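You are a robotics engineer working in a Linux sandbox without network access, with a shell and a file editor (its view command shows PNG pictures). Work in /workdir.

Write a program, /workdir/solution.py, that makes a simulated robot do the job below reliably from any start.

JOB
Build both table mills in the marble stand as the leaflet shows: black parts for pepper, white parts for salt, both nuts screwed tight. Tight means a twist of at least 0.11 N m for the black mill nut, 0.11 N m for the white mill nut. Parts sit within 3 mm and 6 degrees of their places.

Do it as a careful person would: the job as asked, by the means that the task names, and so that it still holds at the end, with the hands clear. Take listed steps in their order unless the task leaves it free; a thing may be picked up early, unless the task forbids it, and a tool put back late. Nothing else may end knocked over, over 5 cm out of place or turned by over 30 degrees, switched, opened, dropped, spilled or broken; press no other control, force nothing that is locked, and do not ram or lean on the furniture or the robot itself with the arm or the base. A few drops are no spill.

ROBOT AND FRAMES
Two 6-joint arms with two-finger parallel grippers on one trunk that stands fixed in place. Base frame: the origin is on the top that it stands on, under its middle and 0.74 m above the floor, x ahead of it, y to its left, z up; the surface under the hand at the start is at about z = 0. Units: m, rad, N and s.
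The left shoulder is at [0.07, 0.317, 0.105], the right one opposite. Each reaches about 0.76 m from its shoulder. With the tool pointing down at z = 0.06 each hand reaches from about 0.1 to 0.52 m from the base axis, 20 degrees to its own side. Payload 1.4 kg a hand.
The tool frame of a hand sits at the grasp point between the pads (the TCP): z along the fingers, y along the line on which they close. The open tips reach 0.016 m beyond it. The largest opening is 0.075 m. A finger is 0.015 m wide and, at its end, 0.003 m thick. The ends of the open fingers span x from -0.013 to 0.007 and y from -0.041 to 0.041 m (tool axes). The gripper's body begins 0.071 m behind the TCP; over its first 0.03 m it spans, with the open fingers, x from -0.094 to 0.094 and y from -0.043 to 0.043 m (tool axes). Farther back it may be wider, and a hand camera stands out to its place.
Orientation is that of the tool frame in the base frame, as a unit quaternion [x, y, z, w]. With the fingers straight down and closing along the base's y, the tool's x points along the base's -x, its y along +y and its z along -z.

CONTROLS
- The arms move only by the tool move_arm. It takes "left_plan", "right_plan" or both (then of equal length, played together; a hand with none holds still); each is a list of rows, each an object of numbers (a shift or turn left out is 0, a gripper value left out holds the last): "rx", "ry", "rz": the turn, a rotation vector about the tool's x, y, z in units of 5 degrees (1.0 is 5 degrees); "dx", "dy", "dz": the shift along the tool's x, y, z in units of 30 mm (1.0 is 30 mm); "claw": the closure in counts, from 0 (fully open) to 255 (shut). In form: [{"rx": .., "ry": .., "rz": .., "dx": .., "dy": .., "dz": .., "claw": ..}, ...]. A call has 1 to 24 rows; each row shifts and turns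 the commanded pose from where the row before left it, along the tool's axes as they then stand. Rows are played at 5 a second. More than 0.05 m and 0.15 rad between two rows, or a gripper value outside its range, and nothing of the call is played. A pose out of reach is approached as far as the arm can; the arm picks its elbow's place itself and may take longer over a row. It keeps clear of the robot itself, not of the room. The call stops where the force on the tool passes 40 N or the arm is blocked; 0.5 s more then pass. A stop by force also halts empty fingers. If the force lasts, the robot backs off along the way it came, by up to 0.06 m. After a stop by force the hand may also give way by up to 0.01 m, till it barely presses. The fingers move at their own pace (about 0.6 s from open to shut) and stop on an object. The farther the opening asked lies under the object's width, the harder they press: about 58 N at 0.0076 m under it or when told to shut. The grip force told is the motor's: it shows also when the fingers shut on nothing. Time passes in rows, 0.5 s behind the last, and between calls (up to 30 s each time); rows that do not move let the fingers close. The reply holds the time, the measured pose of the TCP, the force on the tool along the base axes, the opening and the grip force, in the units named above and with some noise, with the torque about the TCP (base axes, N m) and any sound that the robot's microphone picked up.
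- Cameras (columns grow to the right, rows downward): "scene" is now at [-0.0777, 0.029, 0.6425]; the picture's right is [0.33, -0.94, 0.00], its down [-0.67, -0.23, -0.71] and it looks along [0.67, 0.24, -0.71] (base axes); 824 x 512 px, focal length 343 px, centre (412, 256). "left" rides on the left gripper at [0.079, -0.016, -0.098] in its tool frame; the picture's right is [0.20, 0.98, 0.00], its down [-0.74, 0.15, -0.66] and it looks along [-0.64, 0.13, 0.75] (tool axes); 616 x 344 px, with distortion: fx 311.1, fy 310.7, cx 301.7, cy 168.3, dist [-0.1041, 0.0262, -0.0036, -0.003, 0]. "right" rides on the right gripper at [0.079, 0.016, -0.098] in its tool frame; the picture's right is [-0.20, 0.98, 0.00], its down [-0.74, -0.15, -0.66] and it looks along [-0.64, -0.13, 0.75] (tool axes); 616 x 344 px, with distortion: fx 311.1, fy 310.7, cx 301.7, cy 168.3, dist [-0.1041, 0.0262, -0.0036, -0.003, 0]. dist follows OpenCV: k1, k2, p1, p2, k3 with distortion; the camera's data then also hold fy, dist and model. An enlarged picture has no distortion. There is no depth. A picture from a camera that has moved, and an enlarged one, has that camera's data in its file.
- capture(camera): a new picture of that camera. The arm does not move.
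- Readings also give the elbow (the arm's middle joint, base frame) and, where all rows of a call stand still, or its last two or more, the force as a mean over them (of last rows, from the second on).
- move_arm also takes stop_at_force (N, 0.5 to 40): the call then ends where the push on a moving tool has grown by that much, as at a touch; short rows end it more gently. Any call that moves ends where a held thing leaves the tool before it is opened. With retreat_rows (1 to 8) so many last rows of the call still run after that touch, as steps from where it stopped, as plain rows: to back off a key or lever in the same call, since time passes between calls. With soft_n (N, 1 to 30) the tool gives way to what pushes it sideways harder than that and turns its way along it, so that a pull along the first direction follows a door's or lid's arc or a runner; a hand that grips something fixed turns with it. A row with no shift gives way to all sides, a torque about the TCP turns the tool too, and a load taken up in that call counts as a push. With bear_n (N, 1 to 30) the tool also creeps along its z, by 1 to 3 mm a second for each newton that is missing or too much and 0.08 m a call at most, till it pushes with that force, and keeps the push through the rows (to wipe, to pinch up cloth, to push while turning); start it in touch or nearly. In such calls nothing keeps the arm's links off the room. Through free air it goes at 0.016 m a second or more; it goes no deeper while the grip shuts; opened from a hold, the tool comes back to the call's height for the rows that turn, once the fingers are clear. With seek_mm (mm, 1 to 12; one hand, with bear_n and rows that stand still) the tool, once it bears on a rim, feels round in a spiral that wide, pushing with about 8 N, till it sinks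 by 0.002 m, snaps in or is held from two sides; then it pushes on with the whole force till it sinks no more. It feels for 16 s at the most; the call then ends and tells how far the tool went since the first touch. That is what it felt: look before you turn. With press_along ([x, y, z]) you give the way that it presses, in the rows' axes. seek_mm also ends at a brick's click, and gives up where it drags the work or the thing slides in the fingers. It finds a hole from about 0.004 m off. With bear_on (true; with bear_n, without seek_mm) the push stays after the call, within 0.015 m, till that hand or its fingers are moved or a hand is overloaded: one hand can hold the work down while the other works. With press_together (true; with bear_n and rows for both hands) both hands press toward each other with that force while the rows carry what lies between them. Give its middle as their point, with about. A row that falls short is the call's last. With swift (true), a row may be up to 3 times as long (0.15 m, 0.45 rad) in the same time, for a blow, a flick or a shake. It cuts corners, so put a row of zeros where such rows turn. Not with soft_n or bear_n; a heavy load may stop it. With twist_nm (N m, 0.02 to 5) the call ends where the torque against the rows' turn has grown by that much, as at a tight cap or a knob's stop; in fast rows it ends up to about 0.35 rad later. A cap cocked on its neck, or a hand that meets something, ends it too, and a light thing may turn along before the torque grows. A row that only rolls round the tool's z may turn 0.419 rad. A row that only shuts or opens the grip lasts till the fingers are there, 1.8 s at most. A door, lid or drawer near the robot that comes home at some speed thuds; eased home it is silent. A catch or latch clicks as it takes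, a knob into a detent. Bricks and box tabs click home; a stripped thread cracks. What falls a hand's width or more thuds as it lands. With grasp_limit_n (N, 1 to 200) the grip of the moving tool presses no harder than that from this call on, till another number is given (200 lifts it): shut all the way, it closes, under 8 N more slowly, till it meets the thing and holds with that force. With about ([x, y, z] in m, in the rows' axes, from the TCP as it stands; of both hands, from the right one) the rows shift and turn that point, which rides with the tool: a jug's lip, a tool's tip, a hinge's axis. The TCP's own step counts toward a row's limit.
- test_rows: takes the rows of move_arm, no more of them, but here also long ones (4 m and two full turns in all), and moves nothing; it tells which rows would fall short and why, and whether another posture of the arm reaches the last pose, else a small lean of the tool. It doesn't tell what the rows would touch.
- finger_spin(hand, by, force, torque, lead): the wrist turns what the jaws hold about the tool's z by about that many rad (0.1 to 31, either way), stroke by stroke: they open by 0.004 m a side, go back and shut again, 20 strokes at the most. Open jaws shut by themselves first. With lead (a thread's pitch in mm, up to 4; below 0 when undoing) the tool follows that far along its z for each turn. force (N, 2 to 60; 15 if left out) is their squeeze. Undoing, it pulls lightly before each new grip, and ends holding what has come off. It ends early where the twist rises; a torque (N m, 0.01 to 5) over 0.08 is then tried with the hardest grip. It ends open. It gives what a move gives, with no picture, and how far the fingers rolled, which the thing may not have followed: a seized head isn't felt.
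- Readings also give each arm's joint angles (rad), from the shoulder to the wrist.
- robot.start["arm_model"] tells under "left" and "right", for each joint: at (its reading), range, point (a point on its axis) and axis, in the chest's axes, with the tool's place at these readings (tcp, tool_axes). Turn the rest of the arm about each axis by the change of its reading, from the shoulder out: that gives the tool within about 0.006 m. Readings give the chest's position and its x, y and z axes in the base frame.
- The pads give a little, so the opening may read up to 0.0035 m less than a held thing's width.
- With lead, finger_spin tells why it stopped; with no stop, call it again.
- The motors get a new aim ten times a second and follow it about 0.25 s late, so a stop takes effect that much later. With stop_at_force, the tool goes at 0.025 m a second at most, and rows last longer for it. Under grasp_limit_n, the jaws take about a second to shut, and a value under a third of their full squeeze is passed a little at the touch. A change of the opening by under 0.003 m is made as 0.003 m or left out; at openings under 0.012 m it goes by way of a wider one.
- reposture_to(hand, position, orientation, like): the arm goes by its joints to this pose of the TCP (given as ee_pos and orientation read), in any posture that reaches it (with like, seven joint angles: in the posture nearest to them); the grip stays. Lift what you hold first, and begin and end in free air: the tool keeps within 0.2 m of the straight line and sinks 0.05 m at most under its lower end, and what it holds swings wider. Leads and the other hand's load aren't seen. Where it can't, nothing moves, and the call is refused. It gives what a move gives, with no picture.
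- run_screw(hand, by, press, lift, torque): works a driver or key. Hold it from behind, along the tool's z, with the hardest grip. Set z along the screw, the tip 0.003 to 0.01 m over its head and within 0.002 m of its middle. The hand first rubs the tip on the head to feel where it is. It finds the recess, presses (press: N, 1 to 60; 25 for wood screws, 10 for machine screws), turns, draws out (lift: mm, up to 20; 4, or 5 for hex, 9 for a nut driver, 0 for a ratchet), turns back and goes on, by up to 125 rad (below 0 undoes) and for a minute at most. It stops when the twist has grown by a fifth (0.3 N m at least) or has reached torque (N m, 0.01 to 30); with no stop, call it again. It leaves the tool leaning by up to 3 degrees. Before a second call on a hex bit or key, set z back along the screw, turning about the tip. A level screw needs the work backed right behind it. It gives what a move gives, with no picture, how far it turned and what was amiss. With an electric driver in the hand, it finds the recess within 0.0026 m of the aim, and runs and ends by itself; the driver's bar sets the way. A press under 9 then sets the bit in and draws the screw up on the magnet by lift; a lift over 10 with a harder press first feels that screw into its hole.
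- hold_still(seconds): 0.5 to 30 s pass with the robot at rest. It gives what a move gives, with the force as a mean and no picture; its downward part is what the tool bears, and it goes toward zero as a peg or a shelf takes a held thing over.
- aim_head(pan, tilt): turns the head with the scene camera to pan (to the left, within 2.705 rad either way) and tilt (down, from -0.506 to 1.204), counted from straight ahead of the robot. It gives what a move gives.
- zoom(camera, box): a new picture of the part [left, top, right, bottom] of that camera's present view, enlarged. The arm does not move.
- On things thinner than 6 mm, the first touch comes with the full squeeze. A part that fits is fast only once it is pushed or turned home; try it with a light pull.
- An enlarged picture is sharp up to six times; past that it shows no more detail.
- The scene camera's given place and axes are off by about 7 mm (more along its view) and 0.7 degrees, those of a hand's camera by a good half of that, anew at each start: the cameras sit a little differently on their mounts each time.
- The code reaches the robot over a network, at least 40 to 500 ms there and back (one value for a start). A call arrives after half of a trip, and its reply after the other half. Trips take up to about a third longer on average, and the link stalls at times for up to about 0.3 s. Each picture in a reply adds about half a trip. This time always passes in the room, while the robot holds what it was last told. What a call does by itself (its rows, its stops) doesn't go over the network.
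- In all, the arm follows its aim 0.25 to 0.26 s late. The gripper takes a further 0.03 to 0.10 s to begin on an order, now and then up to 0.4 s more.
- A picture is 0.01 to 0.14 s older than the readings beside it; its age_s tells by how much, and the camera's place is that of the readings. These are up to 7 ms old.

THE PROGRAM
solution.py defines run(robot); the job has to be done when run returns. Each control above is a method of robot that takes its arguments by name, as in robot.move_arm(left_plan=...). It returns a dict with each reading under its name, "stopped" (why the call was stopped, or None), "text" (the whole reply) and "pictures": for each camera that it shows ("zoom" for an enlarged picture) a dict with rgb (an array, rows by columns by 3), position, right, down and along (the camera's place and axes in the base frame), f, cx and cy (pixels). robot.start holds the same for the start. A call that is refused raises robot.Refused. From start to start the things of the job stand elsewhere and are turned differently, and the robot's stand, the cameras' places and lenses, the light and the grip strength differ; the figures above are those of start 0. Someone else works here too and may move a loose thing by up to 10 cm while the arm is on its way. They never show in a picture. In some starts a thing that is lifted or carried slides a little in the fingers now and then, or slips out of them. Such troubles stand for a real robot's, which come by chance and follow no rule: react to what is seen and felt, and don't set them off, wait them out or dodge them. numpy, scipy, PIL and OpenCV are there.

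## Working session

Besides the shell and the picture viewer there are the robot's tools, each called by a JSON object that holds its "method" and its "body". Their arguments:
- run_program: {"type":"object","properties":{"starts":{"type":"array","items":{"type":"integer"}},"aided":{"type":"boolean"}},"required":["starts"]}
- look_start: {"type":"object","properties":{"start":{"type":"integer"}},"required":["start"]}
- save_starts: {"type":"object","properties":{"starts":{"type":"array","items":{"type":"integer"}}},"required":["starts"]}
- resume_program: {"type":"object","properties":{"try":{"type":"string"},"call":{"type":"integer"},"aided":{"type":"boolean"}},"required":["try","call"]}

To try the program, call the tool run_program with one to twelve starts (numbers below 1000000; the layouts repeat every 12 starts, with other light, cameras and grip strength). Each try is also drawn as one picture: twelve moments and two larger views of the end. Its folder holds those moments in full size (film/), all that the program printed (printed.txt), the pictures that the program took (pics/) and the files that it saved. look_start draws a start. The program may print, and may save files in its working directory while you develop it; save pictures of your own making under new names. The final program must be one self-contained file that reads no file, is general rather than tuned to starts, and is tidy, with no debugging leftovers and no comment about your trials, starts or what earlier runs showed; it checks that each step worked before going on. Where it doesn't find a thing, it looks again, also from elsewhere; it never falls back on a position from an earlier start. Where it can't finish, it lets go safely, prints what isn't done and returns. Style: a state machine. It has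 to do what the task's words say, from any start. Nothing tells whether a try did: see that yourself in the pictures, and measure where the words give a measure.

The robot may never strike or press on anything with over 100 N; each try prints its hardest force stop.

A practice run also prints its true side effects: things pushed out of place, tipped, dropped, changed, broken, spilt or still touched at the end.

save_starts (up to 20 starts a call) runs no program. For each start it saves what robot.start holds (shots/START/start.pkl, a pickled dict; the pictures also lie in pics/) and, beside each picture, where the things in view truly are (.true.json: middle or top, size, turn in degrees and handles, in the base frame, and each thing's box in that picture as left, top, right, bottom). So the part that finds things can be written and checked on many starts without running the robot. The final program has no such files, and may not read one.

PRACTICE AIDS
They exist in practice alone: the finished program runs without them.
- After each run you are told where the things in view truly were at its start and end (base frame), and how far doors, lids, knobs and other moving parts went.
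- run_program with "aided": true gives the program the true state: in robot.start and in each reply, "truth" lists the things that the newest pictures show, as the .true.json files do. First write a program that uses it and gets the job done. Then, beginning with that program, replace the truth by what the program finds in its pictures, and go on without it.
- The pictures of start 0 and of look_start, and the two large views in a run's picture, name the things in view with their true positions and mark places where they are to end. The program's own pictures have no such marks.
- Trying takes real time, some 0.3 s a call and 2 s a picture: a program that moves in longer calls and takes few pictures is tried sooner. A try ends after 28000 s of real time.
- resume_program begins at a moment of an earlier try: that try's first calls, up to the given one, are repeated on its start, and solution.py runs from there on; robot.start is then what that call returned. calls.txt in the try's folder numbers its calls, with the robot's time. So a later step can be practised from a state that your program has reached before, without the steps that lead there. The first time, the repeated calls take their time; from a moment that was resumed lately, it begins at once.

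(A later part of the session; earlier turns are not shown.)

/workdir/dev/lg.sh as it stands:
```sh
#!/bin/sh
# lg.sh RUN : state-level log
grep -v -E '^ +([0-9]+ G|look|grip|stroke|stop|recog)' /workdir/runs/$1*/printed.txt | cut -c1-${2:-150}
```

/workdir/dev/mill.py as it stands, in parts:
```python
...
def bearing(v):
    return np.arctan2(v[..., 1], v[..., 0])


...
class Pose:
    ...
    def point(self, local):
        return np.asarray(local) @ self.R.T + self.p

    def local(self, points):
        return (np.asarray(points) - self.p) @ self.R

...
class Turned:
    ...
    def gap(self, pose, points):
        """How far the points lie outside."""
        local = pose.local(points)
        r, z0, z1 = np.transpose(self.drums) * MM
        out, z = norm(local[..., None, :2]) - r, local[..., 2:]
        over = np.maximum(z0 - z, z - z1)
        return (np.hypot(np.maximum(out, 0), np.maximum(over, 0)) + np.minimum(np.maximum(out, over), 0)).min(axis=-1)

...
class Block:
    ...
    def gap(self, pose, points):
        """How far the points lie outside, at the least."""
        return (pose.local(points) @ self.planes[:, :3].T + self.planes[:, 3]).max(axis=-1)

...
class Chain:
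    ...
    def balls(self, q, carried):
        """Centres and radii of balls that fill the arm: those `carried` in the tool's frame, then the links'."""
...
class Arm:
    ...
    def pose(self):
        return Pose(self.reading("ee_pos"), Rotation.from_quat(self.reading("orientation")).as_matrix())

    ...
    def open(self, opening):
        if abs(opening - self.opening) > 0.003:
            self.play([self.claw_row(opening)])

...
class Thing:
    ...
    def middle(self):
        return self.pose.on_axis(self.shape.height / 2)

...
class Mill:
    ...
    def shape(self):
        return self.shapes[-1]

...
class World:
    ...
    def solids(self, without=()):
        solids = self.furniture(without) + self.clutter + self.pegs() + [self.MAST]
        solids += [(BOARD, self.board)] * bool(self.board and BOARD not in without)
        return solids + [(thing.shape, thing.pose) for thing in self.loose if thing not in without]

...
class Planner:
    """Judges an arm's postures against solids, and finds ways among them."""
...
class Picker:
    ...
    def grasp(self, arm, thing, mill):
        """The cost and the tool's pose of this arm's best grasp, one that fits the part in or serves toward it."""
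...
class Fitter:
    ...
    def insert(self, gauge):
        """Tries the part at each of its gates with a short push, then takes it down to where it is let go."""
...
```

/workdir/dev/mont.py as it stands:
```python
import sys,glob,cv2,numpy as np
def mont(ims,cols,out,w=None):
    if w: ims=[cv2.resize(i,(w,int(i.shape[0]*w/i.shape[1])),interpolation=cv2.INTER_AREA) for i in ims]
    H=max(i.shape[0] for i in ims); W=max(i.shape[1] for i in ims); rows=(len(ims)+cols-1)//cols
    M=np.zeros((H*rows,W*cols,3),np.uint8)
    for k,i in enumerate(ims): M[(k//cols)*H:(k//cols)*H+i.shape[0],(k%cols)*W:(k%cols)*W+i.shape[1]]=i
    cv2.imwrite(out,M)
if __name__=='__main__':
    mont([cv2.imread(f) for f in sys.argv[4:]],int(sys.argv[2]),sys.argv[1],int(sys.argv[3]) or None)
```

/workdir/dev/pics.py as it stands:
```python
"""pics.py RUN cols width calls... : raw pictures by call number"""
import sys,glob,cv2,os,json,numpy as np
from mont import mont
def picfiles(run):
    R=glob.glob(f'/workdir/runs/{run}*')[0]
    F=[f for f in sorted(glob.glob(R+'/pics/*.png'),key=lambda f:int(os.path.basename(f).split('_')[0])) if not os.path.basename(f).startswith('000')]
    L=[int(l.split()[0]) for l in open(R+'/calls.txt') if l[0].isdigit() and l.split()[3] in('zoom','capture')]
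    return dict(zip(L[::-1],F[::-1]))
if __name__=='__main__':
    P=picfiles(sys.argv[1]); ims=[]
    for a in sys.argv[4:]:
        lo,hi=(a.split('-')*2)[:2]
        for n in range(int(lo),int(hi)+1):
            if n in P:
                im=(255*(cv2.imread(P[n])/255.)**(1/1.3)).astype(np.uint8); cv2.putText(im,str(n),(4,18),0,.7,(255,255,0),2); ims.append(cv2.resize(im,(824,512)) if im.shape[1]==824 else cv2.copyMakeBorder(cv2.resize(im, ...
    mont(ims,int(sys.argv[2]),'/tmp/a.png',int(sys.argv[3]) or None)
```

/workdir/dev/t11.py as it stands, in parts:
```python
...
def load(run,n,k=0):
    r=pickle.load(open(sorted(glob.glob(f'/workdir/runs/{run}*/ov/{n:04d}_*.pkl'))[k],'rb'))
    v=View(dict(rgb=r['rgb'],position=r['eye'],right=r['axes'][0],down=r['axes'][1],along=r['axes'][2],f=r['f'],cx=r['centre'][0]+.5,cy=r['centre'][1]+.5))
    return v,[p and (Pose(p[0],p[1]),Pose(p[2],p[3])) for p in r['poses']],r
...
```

```bash
cd /workdir && cat > solution.py <<'E'
import sys; sys.path.insert(0,'/workdir/dev')
import mill, dbg
dbg.OPT.update(pkl=True,snap=True,cap=1700)
def run(robot):
    try: mill.run(robot)
    except RuntimeError as e: print(repr(e))
    finally: print(dbg.now(),'END')
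E
cp solution.py dev/stub.py; ls runs | tail -12; ls runs/018_start3*; grep -h -E 'stroke|torque' runs/018_start3*/printed.txt | cut -c1-150 | awk 'NR>16' | head -50; head -c 1500 dev/emu.py; echo; head -c 800 dev/rep.py; df -h /workdir | tail -1
```

```text
013_start23
014_start0
015_start0
016_start0
017_start1
017_start3
018_start0
018_start1
018_start3
018_start5
019_start1
019_start3
calls.txt
film
film.png
ov
pics
printed.txt
snap
solution.py
    stroke 963 142.19 False False [-1.  -0.1 -0.9] [-0.03, -0.02, -0.01] [('b', 81.0, 42.0)]
    stroke 966 142.03 False False [-1.2  0.1 -0.4] [-0.02, 0.03, -0.01] [('b', 358.0, 40.0)]
    stroke 969 141.88 False False [-2.8  0.7 -1.3] [0.02, 0.01, 0.0] [('b', 271.0, 39.0)]
    stroke 972 141.58 False False [-2.5  0.2 -0.9] [0.01, 0.01, 0.01] [('b', 190.0, 32.0)]
    stroke 975 141.34 False False [-0.2  0.2  0.6] [0.02, -0.04, -0.06] [('b', 105.0, 29.0)]
    stroke 979 141.08 13.0 0 [-1.2 -0.9  1.8] [-0.09, -0.13, 0.02] [('b', 17.0, 28.0)]
    stroke 986 140.75 13.538461538461538 0 [-2.1 -0.2  1.8] [-0.11, -0.13, 0.06] [('b', 286.0, 27.0)]
    stroke 994 140.52 14.076923076923077 0 [-0.9 -0.3  2.4] [-0.11, -0.08, 0.04] [('b', 195.0, 25.0)]
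    stroke 1001 140.16 14.615384615384615 0 [-1.8 -0.8  2.1] [-0.1, -0.13, 0.1] [('b', 104.0, 25.0)]
      stop 1007 row 8 : the torque grew by the amo [-2.8 -0.7  1. ]
    stroke 1007 140.06 15.153846153846153 1 [-2.8 -0.7  1. ] [0.04, -0.04, -0.03] [('b', 16.0, 23.0)]
      stop 1013 row 8 : the torque grew by the amo [-1.6 -1.4  0.7]
    stroke 1013 140.09 15.692307692307692 2 [-1.6 -1.4  0.7] [0.09, -0.02, -0.03] [('b', 9.0, 24.0)]
    stroke 1178 145.14 False False [-1.9  0.8 -0.5] [-0.05, 0.0, -0.02] [('b', 9.0, 22.0), ('w', 309.0, 92.0)]
    stroke 1180 144.94 False False [-1.2  0.3 -1.5] [0.02, 0.03, -0.01] [('b', 9.0, 22.0), ('w', 234.0, 81.0)]
    stroke 1183 144.64 False False [-0.7  0.6 -0.2] [-0.02, -0.03, 0.0] [('b', 9.0, 22.0), ('w', 147.0, 80.0)]
    stroke 1185 144.45 False False [-1.8  1.  -0.9] [-0.05, -0.02, 0.01] [('b', 9.0, 22.0), ('w', 61.0, 79.0)]
    stroke 1188 144.28 False False [-0.1  0.4  0.3] [-0.01, 0.01, 0.0] [('b', 9.0, 22.0), ('w', 342.0, 72.0)]
    stroke 1191 144.05 False False [ 0.1  0.7 -0.6] [-0.05, 0.0, 0.01] [('b', 9.0, 22.0), ('w', 258.0, 71.0)]
    stroke 1193 143.75 False False [-2.3  1.  -1. ] [-0.02, -0.02, -0.03] [('b', 9.0, 22.0), ('w', 170.0, 71.0)]
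    stroke 1195 143.59 False False [-1.8  0.4 -1.3] [0.0, 0.0, 0.01] [('b', 9.0, 22.0), ('w', 87.0, 69.0)]
    stroke 1198 143.57 False False [-1.   0.5 -0.9] [-0.06, -0.01, 0.03] [('b', 9.0, 22.0), ('w', 357.0, 69.0)]
    stroke 1201 143.53 False False [-2.1  0.8 -0.9] [-0.01, -0.02, -0.01] [('b', 9.0, 22.0), ('w', 274.0, 65.0)]
    stroke 1203 143.42 False False [-0.8  0.1 -1. ] [0.0, 0.0, -0.04] [('b', 9.0, 22.0), ('w', 194.0, 55.0)]
    stroke 1205 143.19 False False [-1.7  1.8 -1.2] [0.02, -0.02, -0.03] [('b', 9.0, 22.0), ('w', 106.0, 55.0)]
    stroke 1207 142.93 False False [-1.7  0.7 -0.9] [-0.02, -0.02, -0.01] [('b', 9.0, 22.0), ('w', 20.0, 54.0)]
    stroke 1210 142.72 False False [-0.9  0.9 -1.2] [-0.02, -0.01, -0.01] [('b', 9.0, 22.0), ('w', 297.0, 49.0)]
    stroke 1212 142.43 False False [-0.9 -0.1 -1.7] [-0.04, -0.01, 0.0] [('b', 9.0, 22.0), ('w', 211.0, 49.0)]
    stroke 1214 142.2 False False [-1.2  2.1 -0.8] [-0.03, 0.02, -0.01] [('b', 9.0, 22.0), ('w', 125.0, 49.0)]
    stroke 1217 141.97 False False [-1.6 -0.2 -0.7] [-0.04, 0.01, -0.02] [('b', 9.0, 22.0), ('w', 38.0, 49.0)]
    stroke 1220 141.77 False False [-1.  -0.1  0.3] [-0.03, -0.03, -0.01] [('b', 9.0, 22.0), ('w', 319.0, 40.0)]
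    stroke 1223 141.52 False False [-1.1  1.3 -1.4] [-0.04, -0.01, -0.03] [('b', 9.0, 22.0), ('w', 234.0, 39.0)]
    stroke 1226 141.2 False False [-0.8 -0.2 -1.2] [0.0, 0.0, -0.01] [('b', 9.0, 22.0), ('w', 184.0, 2.0)]
    stroke 1228 141.13 False False [-0.6  1.  -1. ] [-0.04, -0.01, -0.01] [('b', 9.0, 22.0), ('w', 95.0, 2.0)]
    stroke 1230 141.37 False False [-0.5  0.3  0. ] [0.02, -0.02, 0.0] [('b', 9.0, 22.0), ('w', 32.0, -21.0)]
    stroke 1234 141.0 13.0 0 [-2.8  0.7  4.3] [-0.13, -0.1, 0.02] [('b', 9.0, 22.0), ('w', 306.0, -23.0)]
    stroke 1241 140.58 13.538461538461538 0 [-1.3  0.   3.4] [-0.12, -0.04, 0.02] [('b', 9.0, 22.0), ('w', 216.0, -23.0)]
      stop 1247 row 16 : the torque grew by the am [ 0.6 -0.2  2.2]
    stroke 1247 140.44 14.076923076923077 1 [ 0.6 -0.2  2.2] [0.03, -0.06, -0.02] [('b', 9.0, 22.0), ('w', 128.0, -24.0)]
      stop 1253 row 12 : the torque grew by the am [-1.1 -0.2  1.4]
    stroke 1253 140.18 14.615384615384615 2 [-1.1 -0.2  1.4] [0.09, -0.01, -0.04] [('b', 9.0, 22.0), ('w', 89.0, -26.0)]
from vt import *
import functools
@functools.lru_cache(2)
def mosaic(s):
    R=[rec(f'013_start{s}',n) for n in range(18,54)]
    M=np.vstack([np.hstack([R[j*6+i]['pic']['rgb'] for i in range(6)]) for j in range(6)])
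    return M,rec(f'013_start{s}',8)['pic'],[rec(f'013_start{s}',n) for n in range(9,18)]
def truth(s):
    T={}
    for n in range(8,18):
        for o in rec(f'013_start{s}',n)['truth']: T[o['name'],tuple(o['centre'])]=o
    import lay
    for o in lay.layout(s%12): T[o['name'],tuple(o['centre'])]=o
    return list(T.values())
class Rob:
    class Refused(Exception): pass
    def __init__(o,s):
        o.s=s; o.M,o.P,o.T=mosaic(s); o.n=0
        o.start=dict(pickle.load(open(f'/workdir/shots/{s%12}/start.pkl','rb'))); o.start.update(rec(f'013_start{s}',8)['state']); o.start['pictures']=dict(o.start['pictures'],scene=o.P)
        for h,n in(('left',3),('right',7)):
            r=rec(f'013_start{s}',n); o.start['pictures'][h]=dict(o.start['pictures'][h],**{k:r['pic'][k] for k in('position','right','down','along')})
    def aim_head(o,**k): return {}
    def capture(o,camera): return {'pictures':{camera:o.start['pictures'][camera]}}
    def zoom(o,camera,box):
        o.n+=1
        for t in o.T:
            if np.abs(np.array(t['box'])-box).max()<1: return {'pictures':{'zoom':t['pic']}}
        l,t,r,b=np.round(np.array(box)*6).astype(int); k=824*6/(r-l)
        P=dict(o.P,rgb=cv2.resize(o.M[t:b,l:r],(824,512),interpolation=cv2.INTER_AREA),f=o.P['f']*k,cx=(o.P['cx
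import glob,json,os,cv2,numpy as np
from mill import *
def picture(f):
    d=json.load(open(f[:-4]+'.json')); d['rgb']=cv2.imread(f)[:,:,::-1].copy(); return d
class Replay:
    """gives a run's pictures in order, from its first scene capture on"""
    class Refused(Exception): pass
    def __init__(o,run):
        F=sorted(glob.glob(f'/workdir/runs/{run}/pics/*.png'),key=lambda f:int(os.path.basename(f).split('_')[0]))
        i=[k for k,f in enumerate(F) if f.endswith('scene.png') and not os.path.basename(f).startswith('000')][0]
        o.F=F[i:]; o.start={}
    def aim_head(o,**k): return {}
    def capture(o,camera): return {'pictures':{camera:picture(o.F.pop(0))}}
    def zoom(o,camera,box): return {'pictures':{'zoom':picture(o.F.pop(0))}}
/dev/vda        252G   10G   72G  13% /
```

```bash
cd /workdir/dev && sh lg.sh 018_start5 170 | tail -32; ls ../runs/018_start5/snap ../runs/018_start0/snap | tr '\n' ' '; sh lg.sh 018_start0 170 | tail -22
```

```text
[445 t483 cpu61] RECOVER
[445 t483 cpu61] SURVEY
    stand [291.1 274.9] -93.0 lack [] clutter 10 crs0.79 crs0.79 nuw0.93 cow0.89U nub0.81
choose: neither hand can get at the white cone
[460 t483 cpu66] RECOVER
[460 t483 cpu66] SURVEY
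    stand [291.2 274.9] -93.0 lack [] clutter 10 crs0.79 crs0.78 nuw0.93 cow0.89U nub0.81
choose: neither hand can get at the white cone
[475 t483 cpu70] RECOVER
[475 t483 cpu70] SURVEY
    stand [291.1 274.9] -93.0 lack [] clutter 10 crs0.80 crs0.79 nuw0.93 cow0.89U nub0.81
choose: neither hand can get at the white cone
[490 t483 cpu74] RECOVER
[490 t483 cpu74] SURVEY
    stand [291.1 274.9] -93.0 lack [] clutter 10 crs0.79 crs0.79 nuw0.93 cow0.89U nub0.81
choose: neither hand can get at the white cone
[505 t483 cpu78] RECOVER
[505 t483 cpu78] SURVEY
    stand [291.2 274.9] -93.0 lack [] clutter 10 crs0.79 crs0.79 nuw0.93 cow0.89U nub0.81
choose: neither hand can get at the white cone
[520 t483 cpu82] RECOVER
[520 t483 cpu82] SURVEY
    stand [291.1 274.9] -93.0 lack [] clutter 10 crs0.80 crs0.78 nuw0.93 cow0.89U nub0.81
choose: neither hand can get at the white cone
[535 t483 cpu86] RECOVER
[535 t483 cpu86] SURVEY
    stand [291.1 274.9] -93.0 lack [] clutter 10 crs0.79 crs0.78 nuw0.93 cow0.89U nub0.81
choose: neither hand can get at the white cone
[550 t483 cpu91] GIVE_UP
not done: the pepper mill lacks its crown, nut
not done: the salt mill lacks its cone, crown, nut
[550 t483 cpu91] END
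../runs/018_start0/snap: 127.pkl 177.pkl 317.pkl 321.pkl 355.pkl 379.pkl 39.pkl 404.pkl 429.pkl 455.pkl 480.pkl 506.pkl 82.pkl  ../runs/018_start5/snap: 139.pkl 178.pkl 222.pkl 267.pkl 340.pkl 382.pkl 414.pkl 429.pkl 44.pkl 444.pkl 459.pkl 474.pkl 489.pkl 504.pkl 519.pkl 534.pkl 549.pkl 95.pkl     stand [371.3 290.7] -86.0 lack [('spring', 'steel')] clutter 12 crs0.83 crs0.81 cob0.88 cow0.87 nub0.86 nuw0.93 riw0.94 rib0.91 sps0.61L
choose: neither hand can get at the steel spring
[405 t302 cpu71] RECOVER
[405 t302 cpu71] SURVEY
    stand [371.3 290.7] -86.0 lack [('spring', 'steel')] clutter 12 crs0.83 crs0.81 cob0.88 cow0.87 nub0.85 nuw0.93 riw0.94 rib0.91 sps0.61L
choose: neither hand can get at the steel spring
[430 t302 cpu77] RECOVER
[430 t302 cpu77] SURVEY
    stand [371.3 290.7] -86.0 lack [('spring', 'steel')] clutter 12 crs0.83 crs0.81 cob0.88 cow0.87 nub0.85 nuw0.93 riw0.94 rib0.91 sps0.61L
choose: neither hand can get at the steel spring
[456 t302 cpu84] RECOVER
[456 t302 cpu84] SURVEY
    stand [371.3 290.7] -86.0 lack [('spring', 'steel')] clutter 12 crs0.83 crs0.82 cob0.88 cow0.88 nub0.85 nuw0.93 riw0.94 rib0.91 sps0.61L
choose: neither hand can get at the steel spring
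[481 t302 cpu91] RECOVER
[481 t302 cpu91] SURVEY
    stand [371.3 290.7] -86.0 lack [('spring', 'steel')] clutter 12 crs0.84 crs0.81 cob0.88 cow0.87 nub0.85 nuw0.93 riw0.94 rib0.91 sps0.61L
choose: neither hand can get at the steel spring
[507 t302 cpu97] GIVE_UP
not done: the pepper mill lacks its spring, ring, cone, crown, nut
not done: the salt mill lacks its spring, ring, cone, crown, nut
[507 t302 cpu97] END
```

```bash
cd /workdir/dev && cat > t17.py <<'E'
import pickle,sys,numpy as np,mill
from mill import *
np.set_printoptions(precision=1,suppress=True,linewidth=170)
for f,kind in(('018_start5/snap/444.pkl',('cone','white')),('018_start0/snap/404.pkl',('spring','steel'))):
    job=pickle.load(open('../runs/'+f,'rb')); w=job.world
    t=[t for t in w.loose if (t.kind,t.colour)==kind][0]
    print(f,t,t.middle*1000,t.pose.axis,'stand local',w.stand.local(t.middle)*1000)
    for s,p in w.solids(without=(t,)):
        g=s.gap(p,t.middle[None])[0]-t.shape.radius
        if g<.06: print('   ',type(s).__name__,round(s.height*1000),'gap',round(g*1000,1),p.point(s.corners).mean(0)*1000)
    old=Planner.judge
    def j(self,p,R,floor=0.):
        r=old(self,p,R,floor); print('   ',self.arm.name,'best room',np.sort(r[2])[-5:]*1000,'reach',(r[1]>.04).sum(),len(p)); return r
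    Planner.judge=j
    for a in job.crew.arms: print('   cost',job.picker.grasp(a,t,w.mills[1])[0])
    Planner.judge=old
E
python t17.py; ls ../runs/018_start5/film | head -20; python pics.py 018_start5 2 700 421 425 2>&1 | tail -1
```

```text
018_start5/snap/444.pkl white cone [276.8 393.9  10. ] [ 0.  0. -1.] stand local [-118.2  -19.9   10. ]
    Block 26 gap 1.7 [282.2 296.3  13. ]
    Turned 148 gap 29.7 [302.4 329.4 112. ]
    Block 9 gap 47.4 [200.1 264.6   3.9]
    left best room [-8.2 -8.1 -8.1 -7.8 -7.7] reach 519 864
   cost 12.472247804917977
    right best room [-1000. -1000. -1000. -1000. -1000.] reach 0 864
   cost 389.26756108874895
018_start0/snap/404.pkl steel spring [512.9 212.6   6.3] [-0.9  0.3  0. ] stand local [ 87.9 135.8   6.3]
    Block 265 gap 22.4 [679.9 213.  132.5]
    Turned 17 gap 9.4 [484.9 215.4   8.5]
    left best room [-44.9 -39.2 -33.7 -31.3 -26.3] reach 11 48
   cost 16.123273845363677
    right best room [-1000. -1000. -1000. -1000. -1000.] reach 0 48
   cost 384.3459133423413
00_0s.png
01_24s.png
02_55s.png
03_80s.png
04_109s.png
05_139s.png
06_191s.png
07_239s.png
08_300s.png
09_374s.png
10_488s.png
11_582s.png
```

```bash
cd /workdir/dev && cat > t17.py <<'E'
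import pickle,sys,numpy as np,mill
from mill import *
np.set_printoptions(precision=1,suppress=True,linewidth=170)
for f,kind in(('018_start5/snap/444.pkl',('cone','white')),('018_start0/snap/404.pkl',('spring','steel'))):
    job=pickle.load(open('../runs/'+f,'rb')); w=job.world
    t=[t for t in w.loose if (t.kind,t.colour)==kind][0]
    old=Planner.judge
    def j(self,p,R,floor=0.):
        q,slack,room=r=old(self,p,R,floor)
        for i in np.argsort(-room)[:40:8]:
            c,rad=self.chain.balls(q[i],self.carried); best=[]
            for s,pp in self.solids:
                g=(s.gap(pp,c.reshape(-1,3)).reshape(c.shape[:2])-rad)[:,:-2]; k=np.unravel_index(g.argmin(),g.shape)
                best.append((g.min(),type(s).__name__,round(getattr(s,'height',0)*1000),k,self.carried[k[1]]*1000 if k[1]<len(self.carried) else 'link'))
            best.sort(key=lambda b:b[0]); z=R[i,0,:,2]
            print(f'  room {room[i]*1000:.0f} slack {slack[i]:.2f} yaw {bearing(R[i,0,:,1])-np.pi/2:.2f} lean {np.arcsin(-R[i,0,2,0]):.2f}',[(round(b[0]*1000),b[1],b[2],int(b[3][0]),b[4]) for b in best[:2]])
        return r
    Planner.judge=j
    job.picker.grasp(job.crew.left,t,w.mills[1]); Planner.judge=old
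    print([(str(t),(t.middle[:2]*1000).round()) for t in w.loose],[p.point(s.corners).min(0) for s,p in w.room][0])
E
python t17.py
```

```text
  room -8 slack 0.05 yaw 1.09 lean -0.35 [(-8, 'Turned', 148, 0, array([  86. ,  -18. , -106. ,   31.1])), (-7, 'Block', 1000, 4, 'link')]
  room -9 slack 0.34 yaw 1.27 lean 0.05 [(-9, 'Turned', 148, 0, array([ 55. ,  -8. , -95. ,  22.5])), (-7, 'Block', 26, 0, array([  2. , -25.5,   1. ,   8.8]))]
  room -10 slack 0.11 yaw -1.00 lean 0.60 [(-10, 'Block', 26, 0, array([-12. , -24.5,   0. ,   9.9])), (-1, 'Turned', 148, 0, array([-81. , -27.5, -57. ,  20.7]))]
  room -11 slack 0.41 yaw 1.27 lean 0.20 [(-11, 'Turned', 148, 1, array([ -4. , -36.5, -55. ,  21.8])), (-9, 'Block', 26, 0, array([  2. , -25.5,   1. ,   8.8]))]
  room -12 slack 0.24 yaw 0.92 lean -0.10 [(-12, 'Block', 26, 0, array([  2. , -25.5,   1. ,   8.8])), (1, 'Turned', 148, 0, array([ -4. , -36.5, -55. ,  21.8]))]
[('steel crown', array([ 150., -105.])), ('steel crown', array([147.,  45.])), ('white nut', array([359., -46.])), ('white cone', array([277., 394.])), ('black nut', array([401., 283.]))] [-0.4  0.6  0. ]
  room -26 slack 0.16 yaw -0.34 lean 0.15 [(-26, 'Turned', 148, 0, array([  86. ,  -18. , -106. ,   31.1])), (-15, 'Block', 265, 0, array([-81. ,  22.3, -57. ,  20.6]))]
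  room -51 slack 0.68 yaw -0.34 lean 0.40 [(-51, 'Turned', 148, 0, array([  86. ,  -18. , -106. ,   31.1])), (2, 'Turned', 17, 0, array([  2. , -20.3,   1. ,   8.5]))]
  room -1000 slack -0.95 yaw -3.48 lean 0.30 [(-63, 'Block', 265, 0, array([  86. ,  -18. , -106. ,   31.1])), (4, 'Turned', 17, 0, array([-12. ,  19.3,   0. ,   9.6]))]
  room -1000 slack -0.91 yaw -3.48 lean -0.10 [(-10, 'Turned', 148, 1, array([-80. ,  30. , -72. ,  25.3])), (-8, 'Block', 265, 0, array([  86. ,  -18. , -106. ,   31.1]))]
  room -1000 slack -0.34 yaw -0.34 lean -0.15 [(-31, 'Block', 265, 0, 'link'), (-15, 'Turned', 148, 0, 'link')]
[('steel crown', array([456., 104.])), ('steel crown', array([476.,  13.])), ('black cone', array([282., 471.])), ('white cone', array([424., 441.])), ('black nut', array([478., 513.])), ('white nut', array([484., 215.])), ('white ring', array([580., 470.])), ('black ring', array([353., 468.])), ('steel spring', array([513., 213.]))] [-0.4  0.6  0. ]
```

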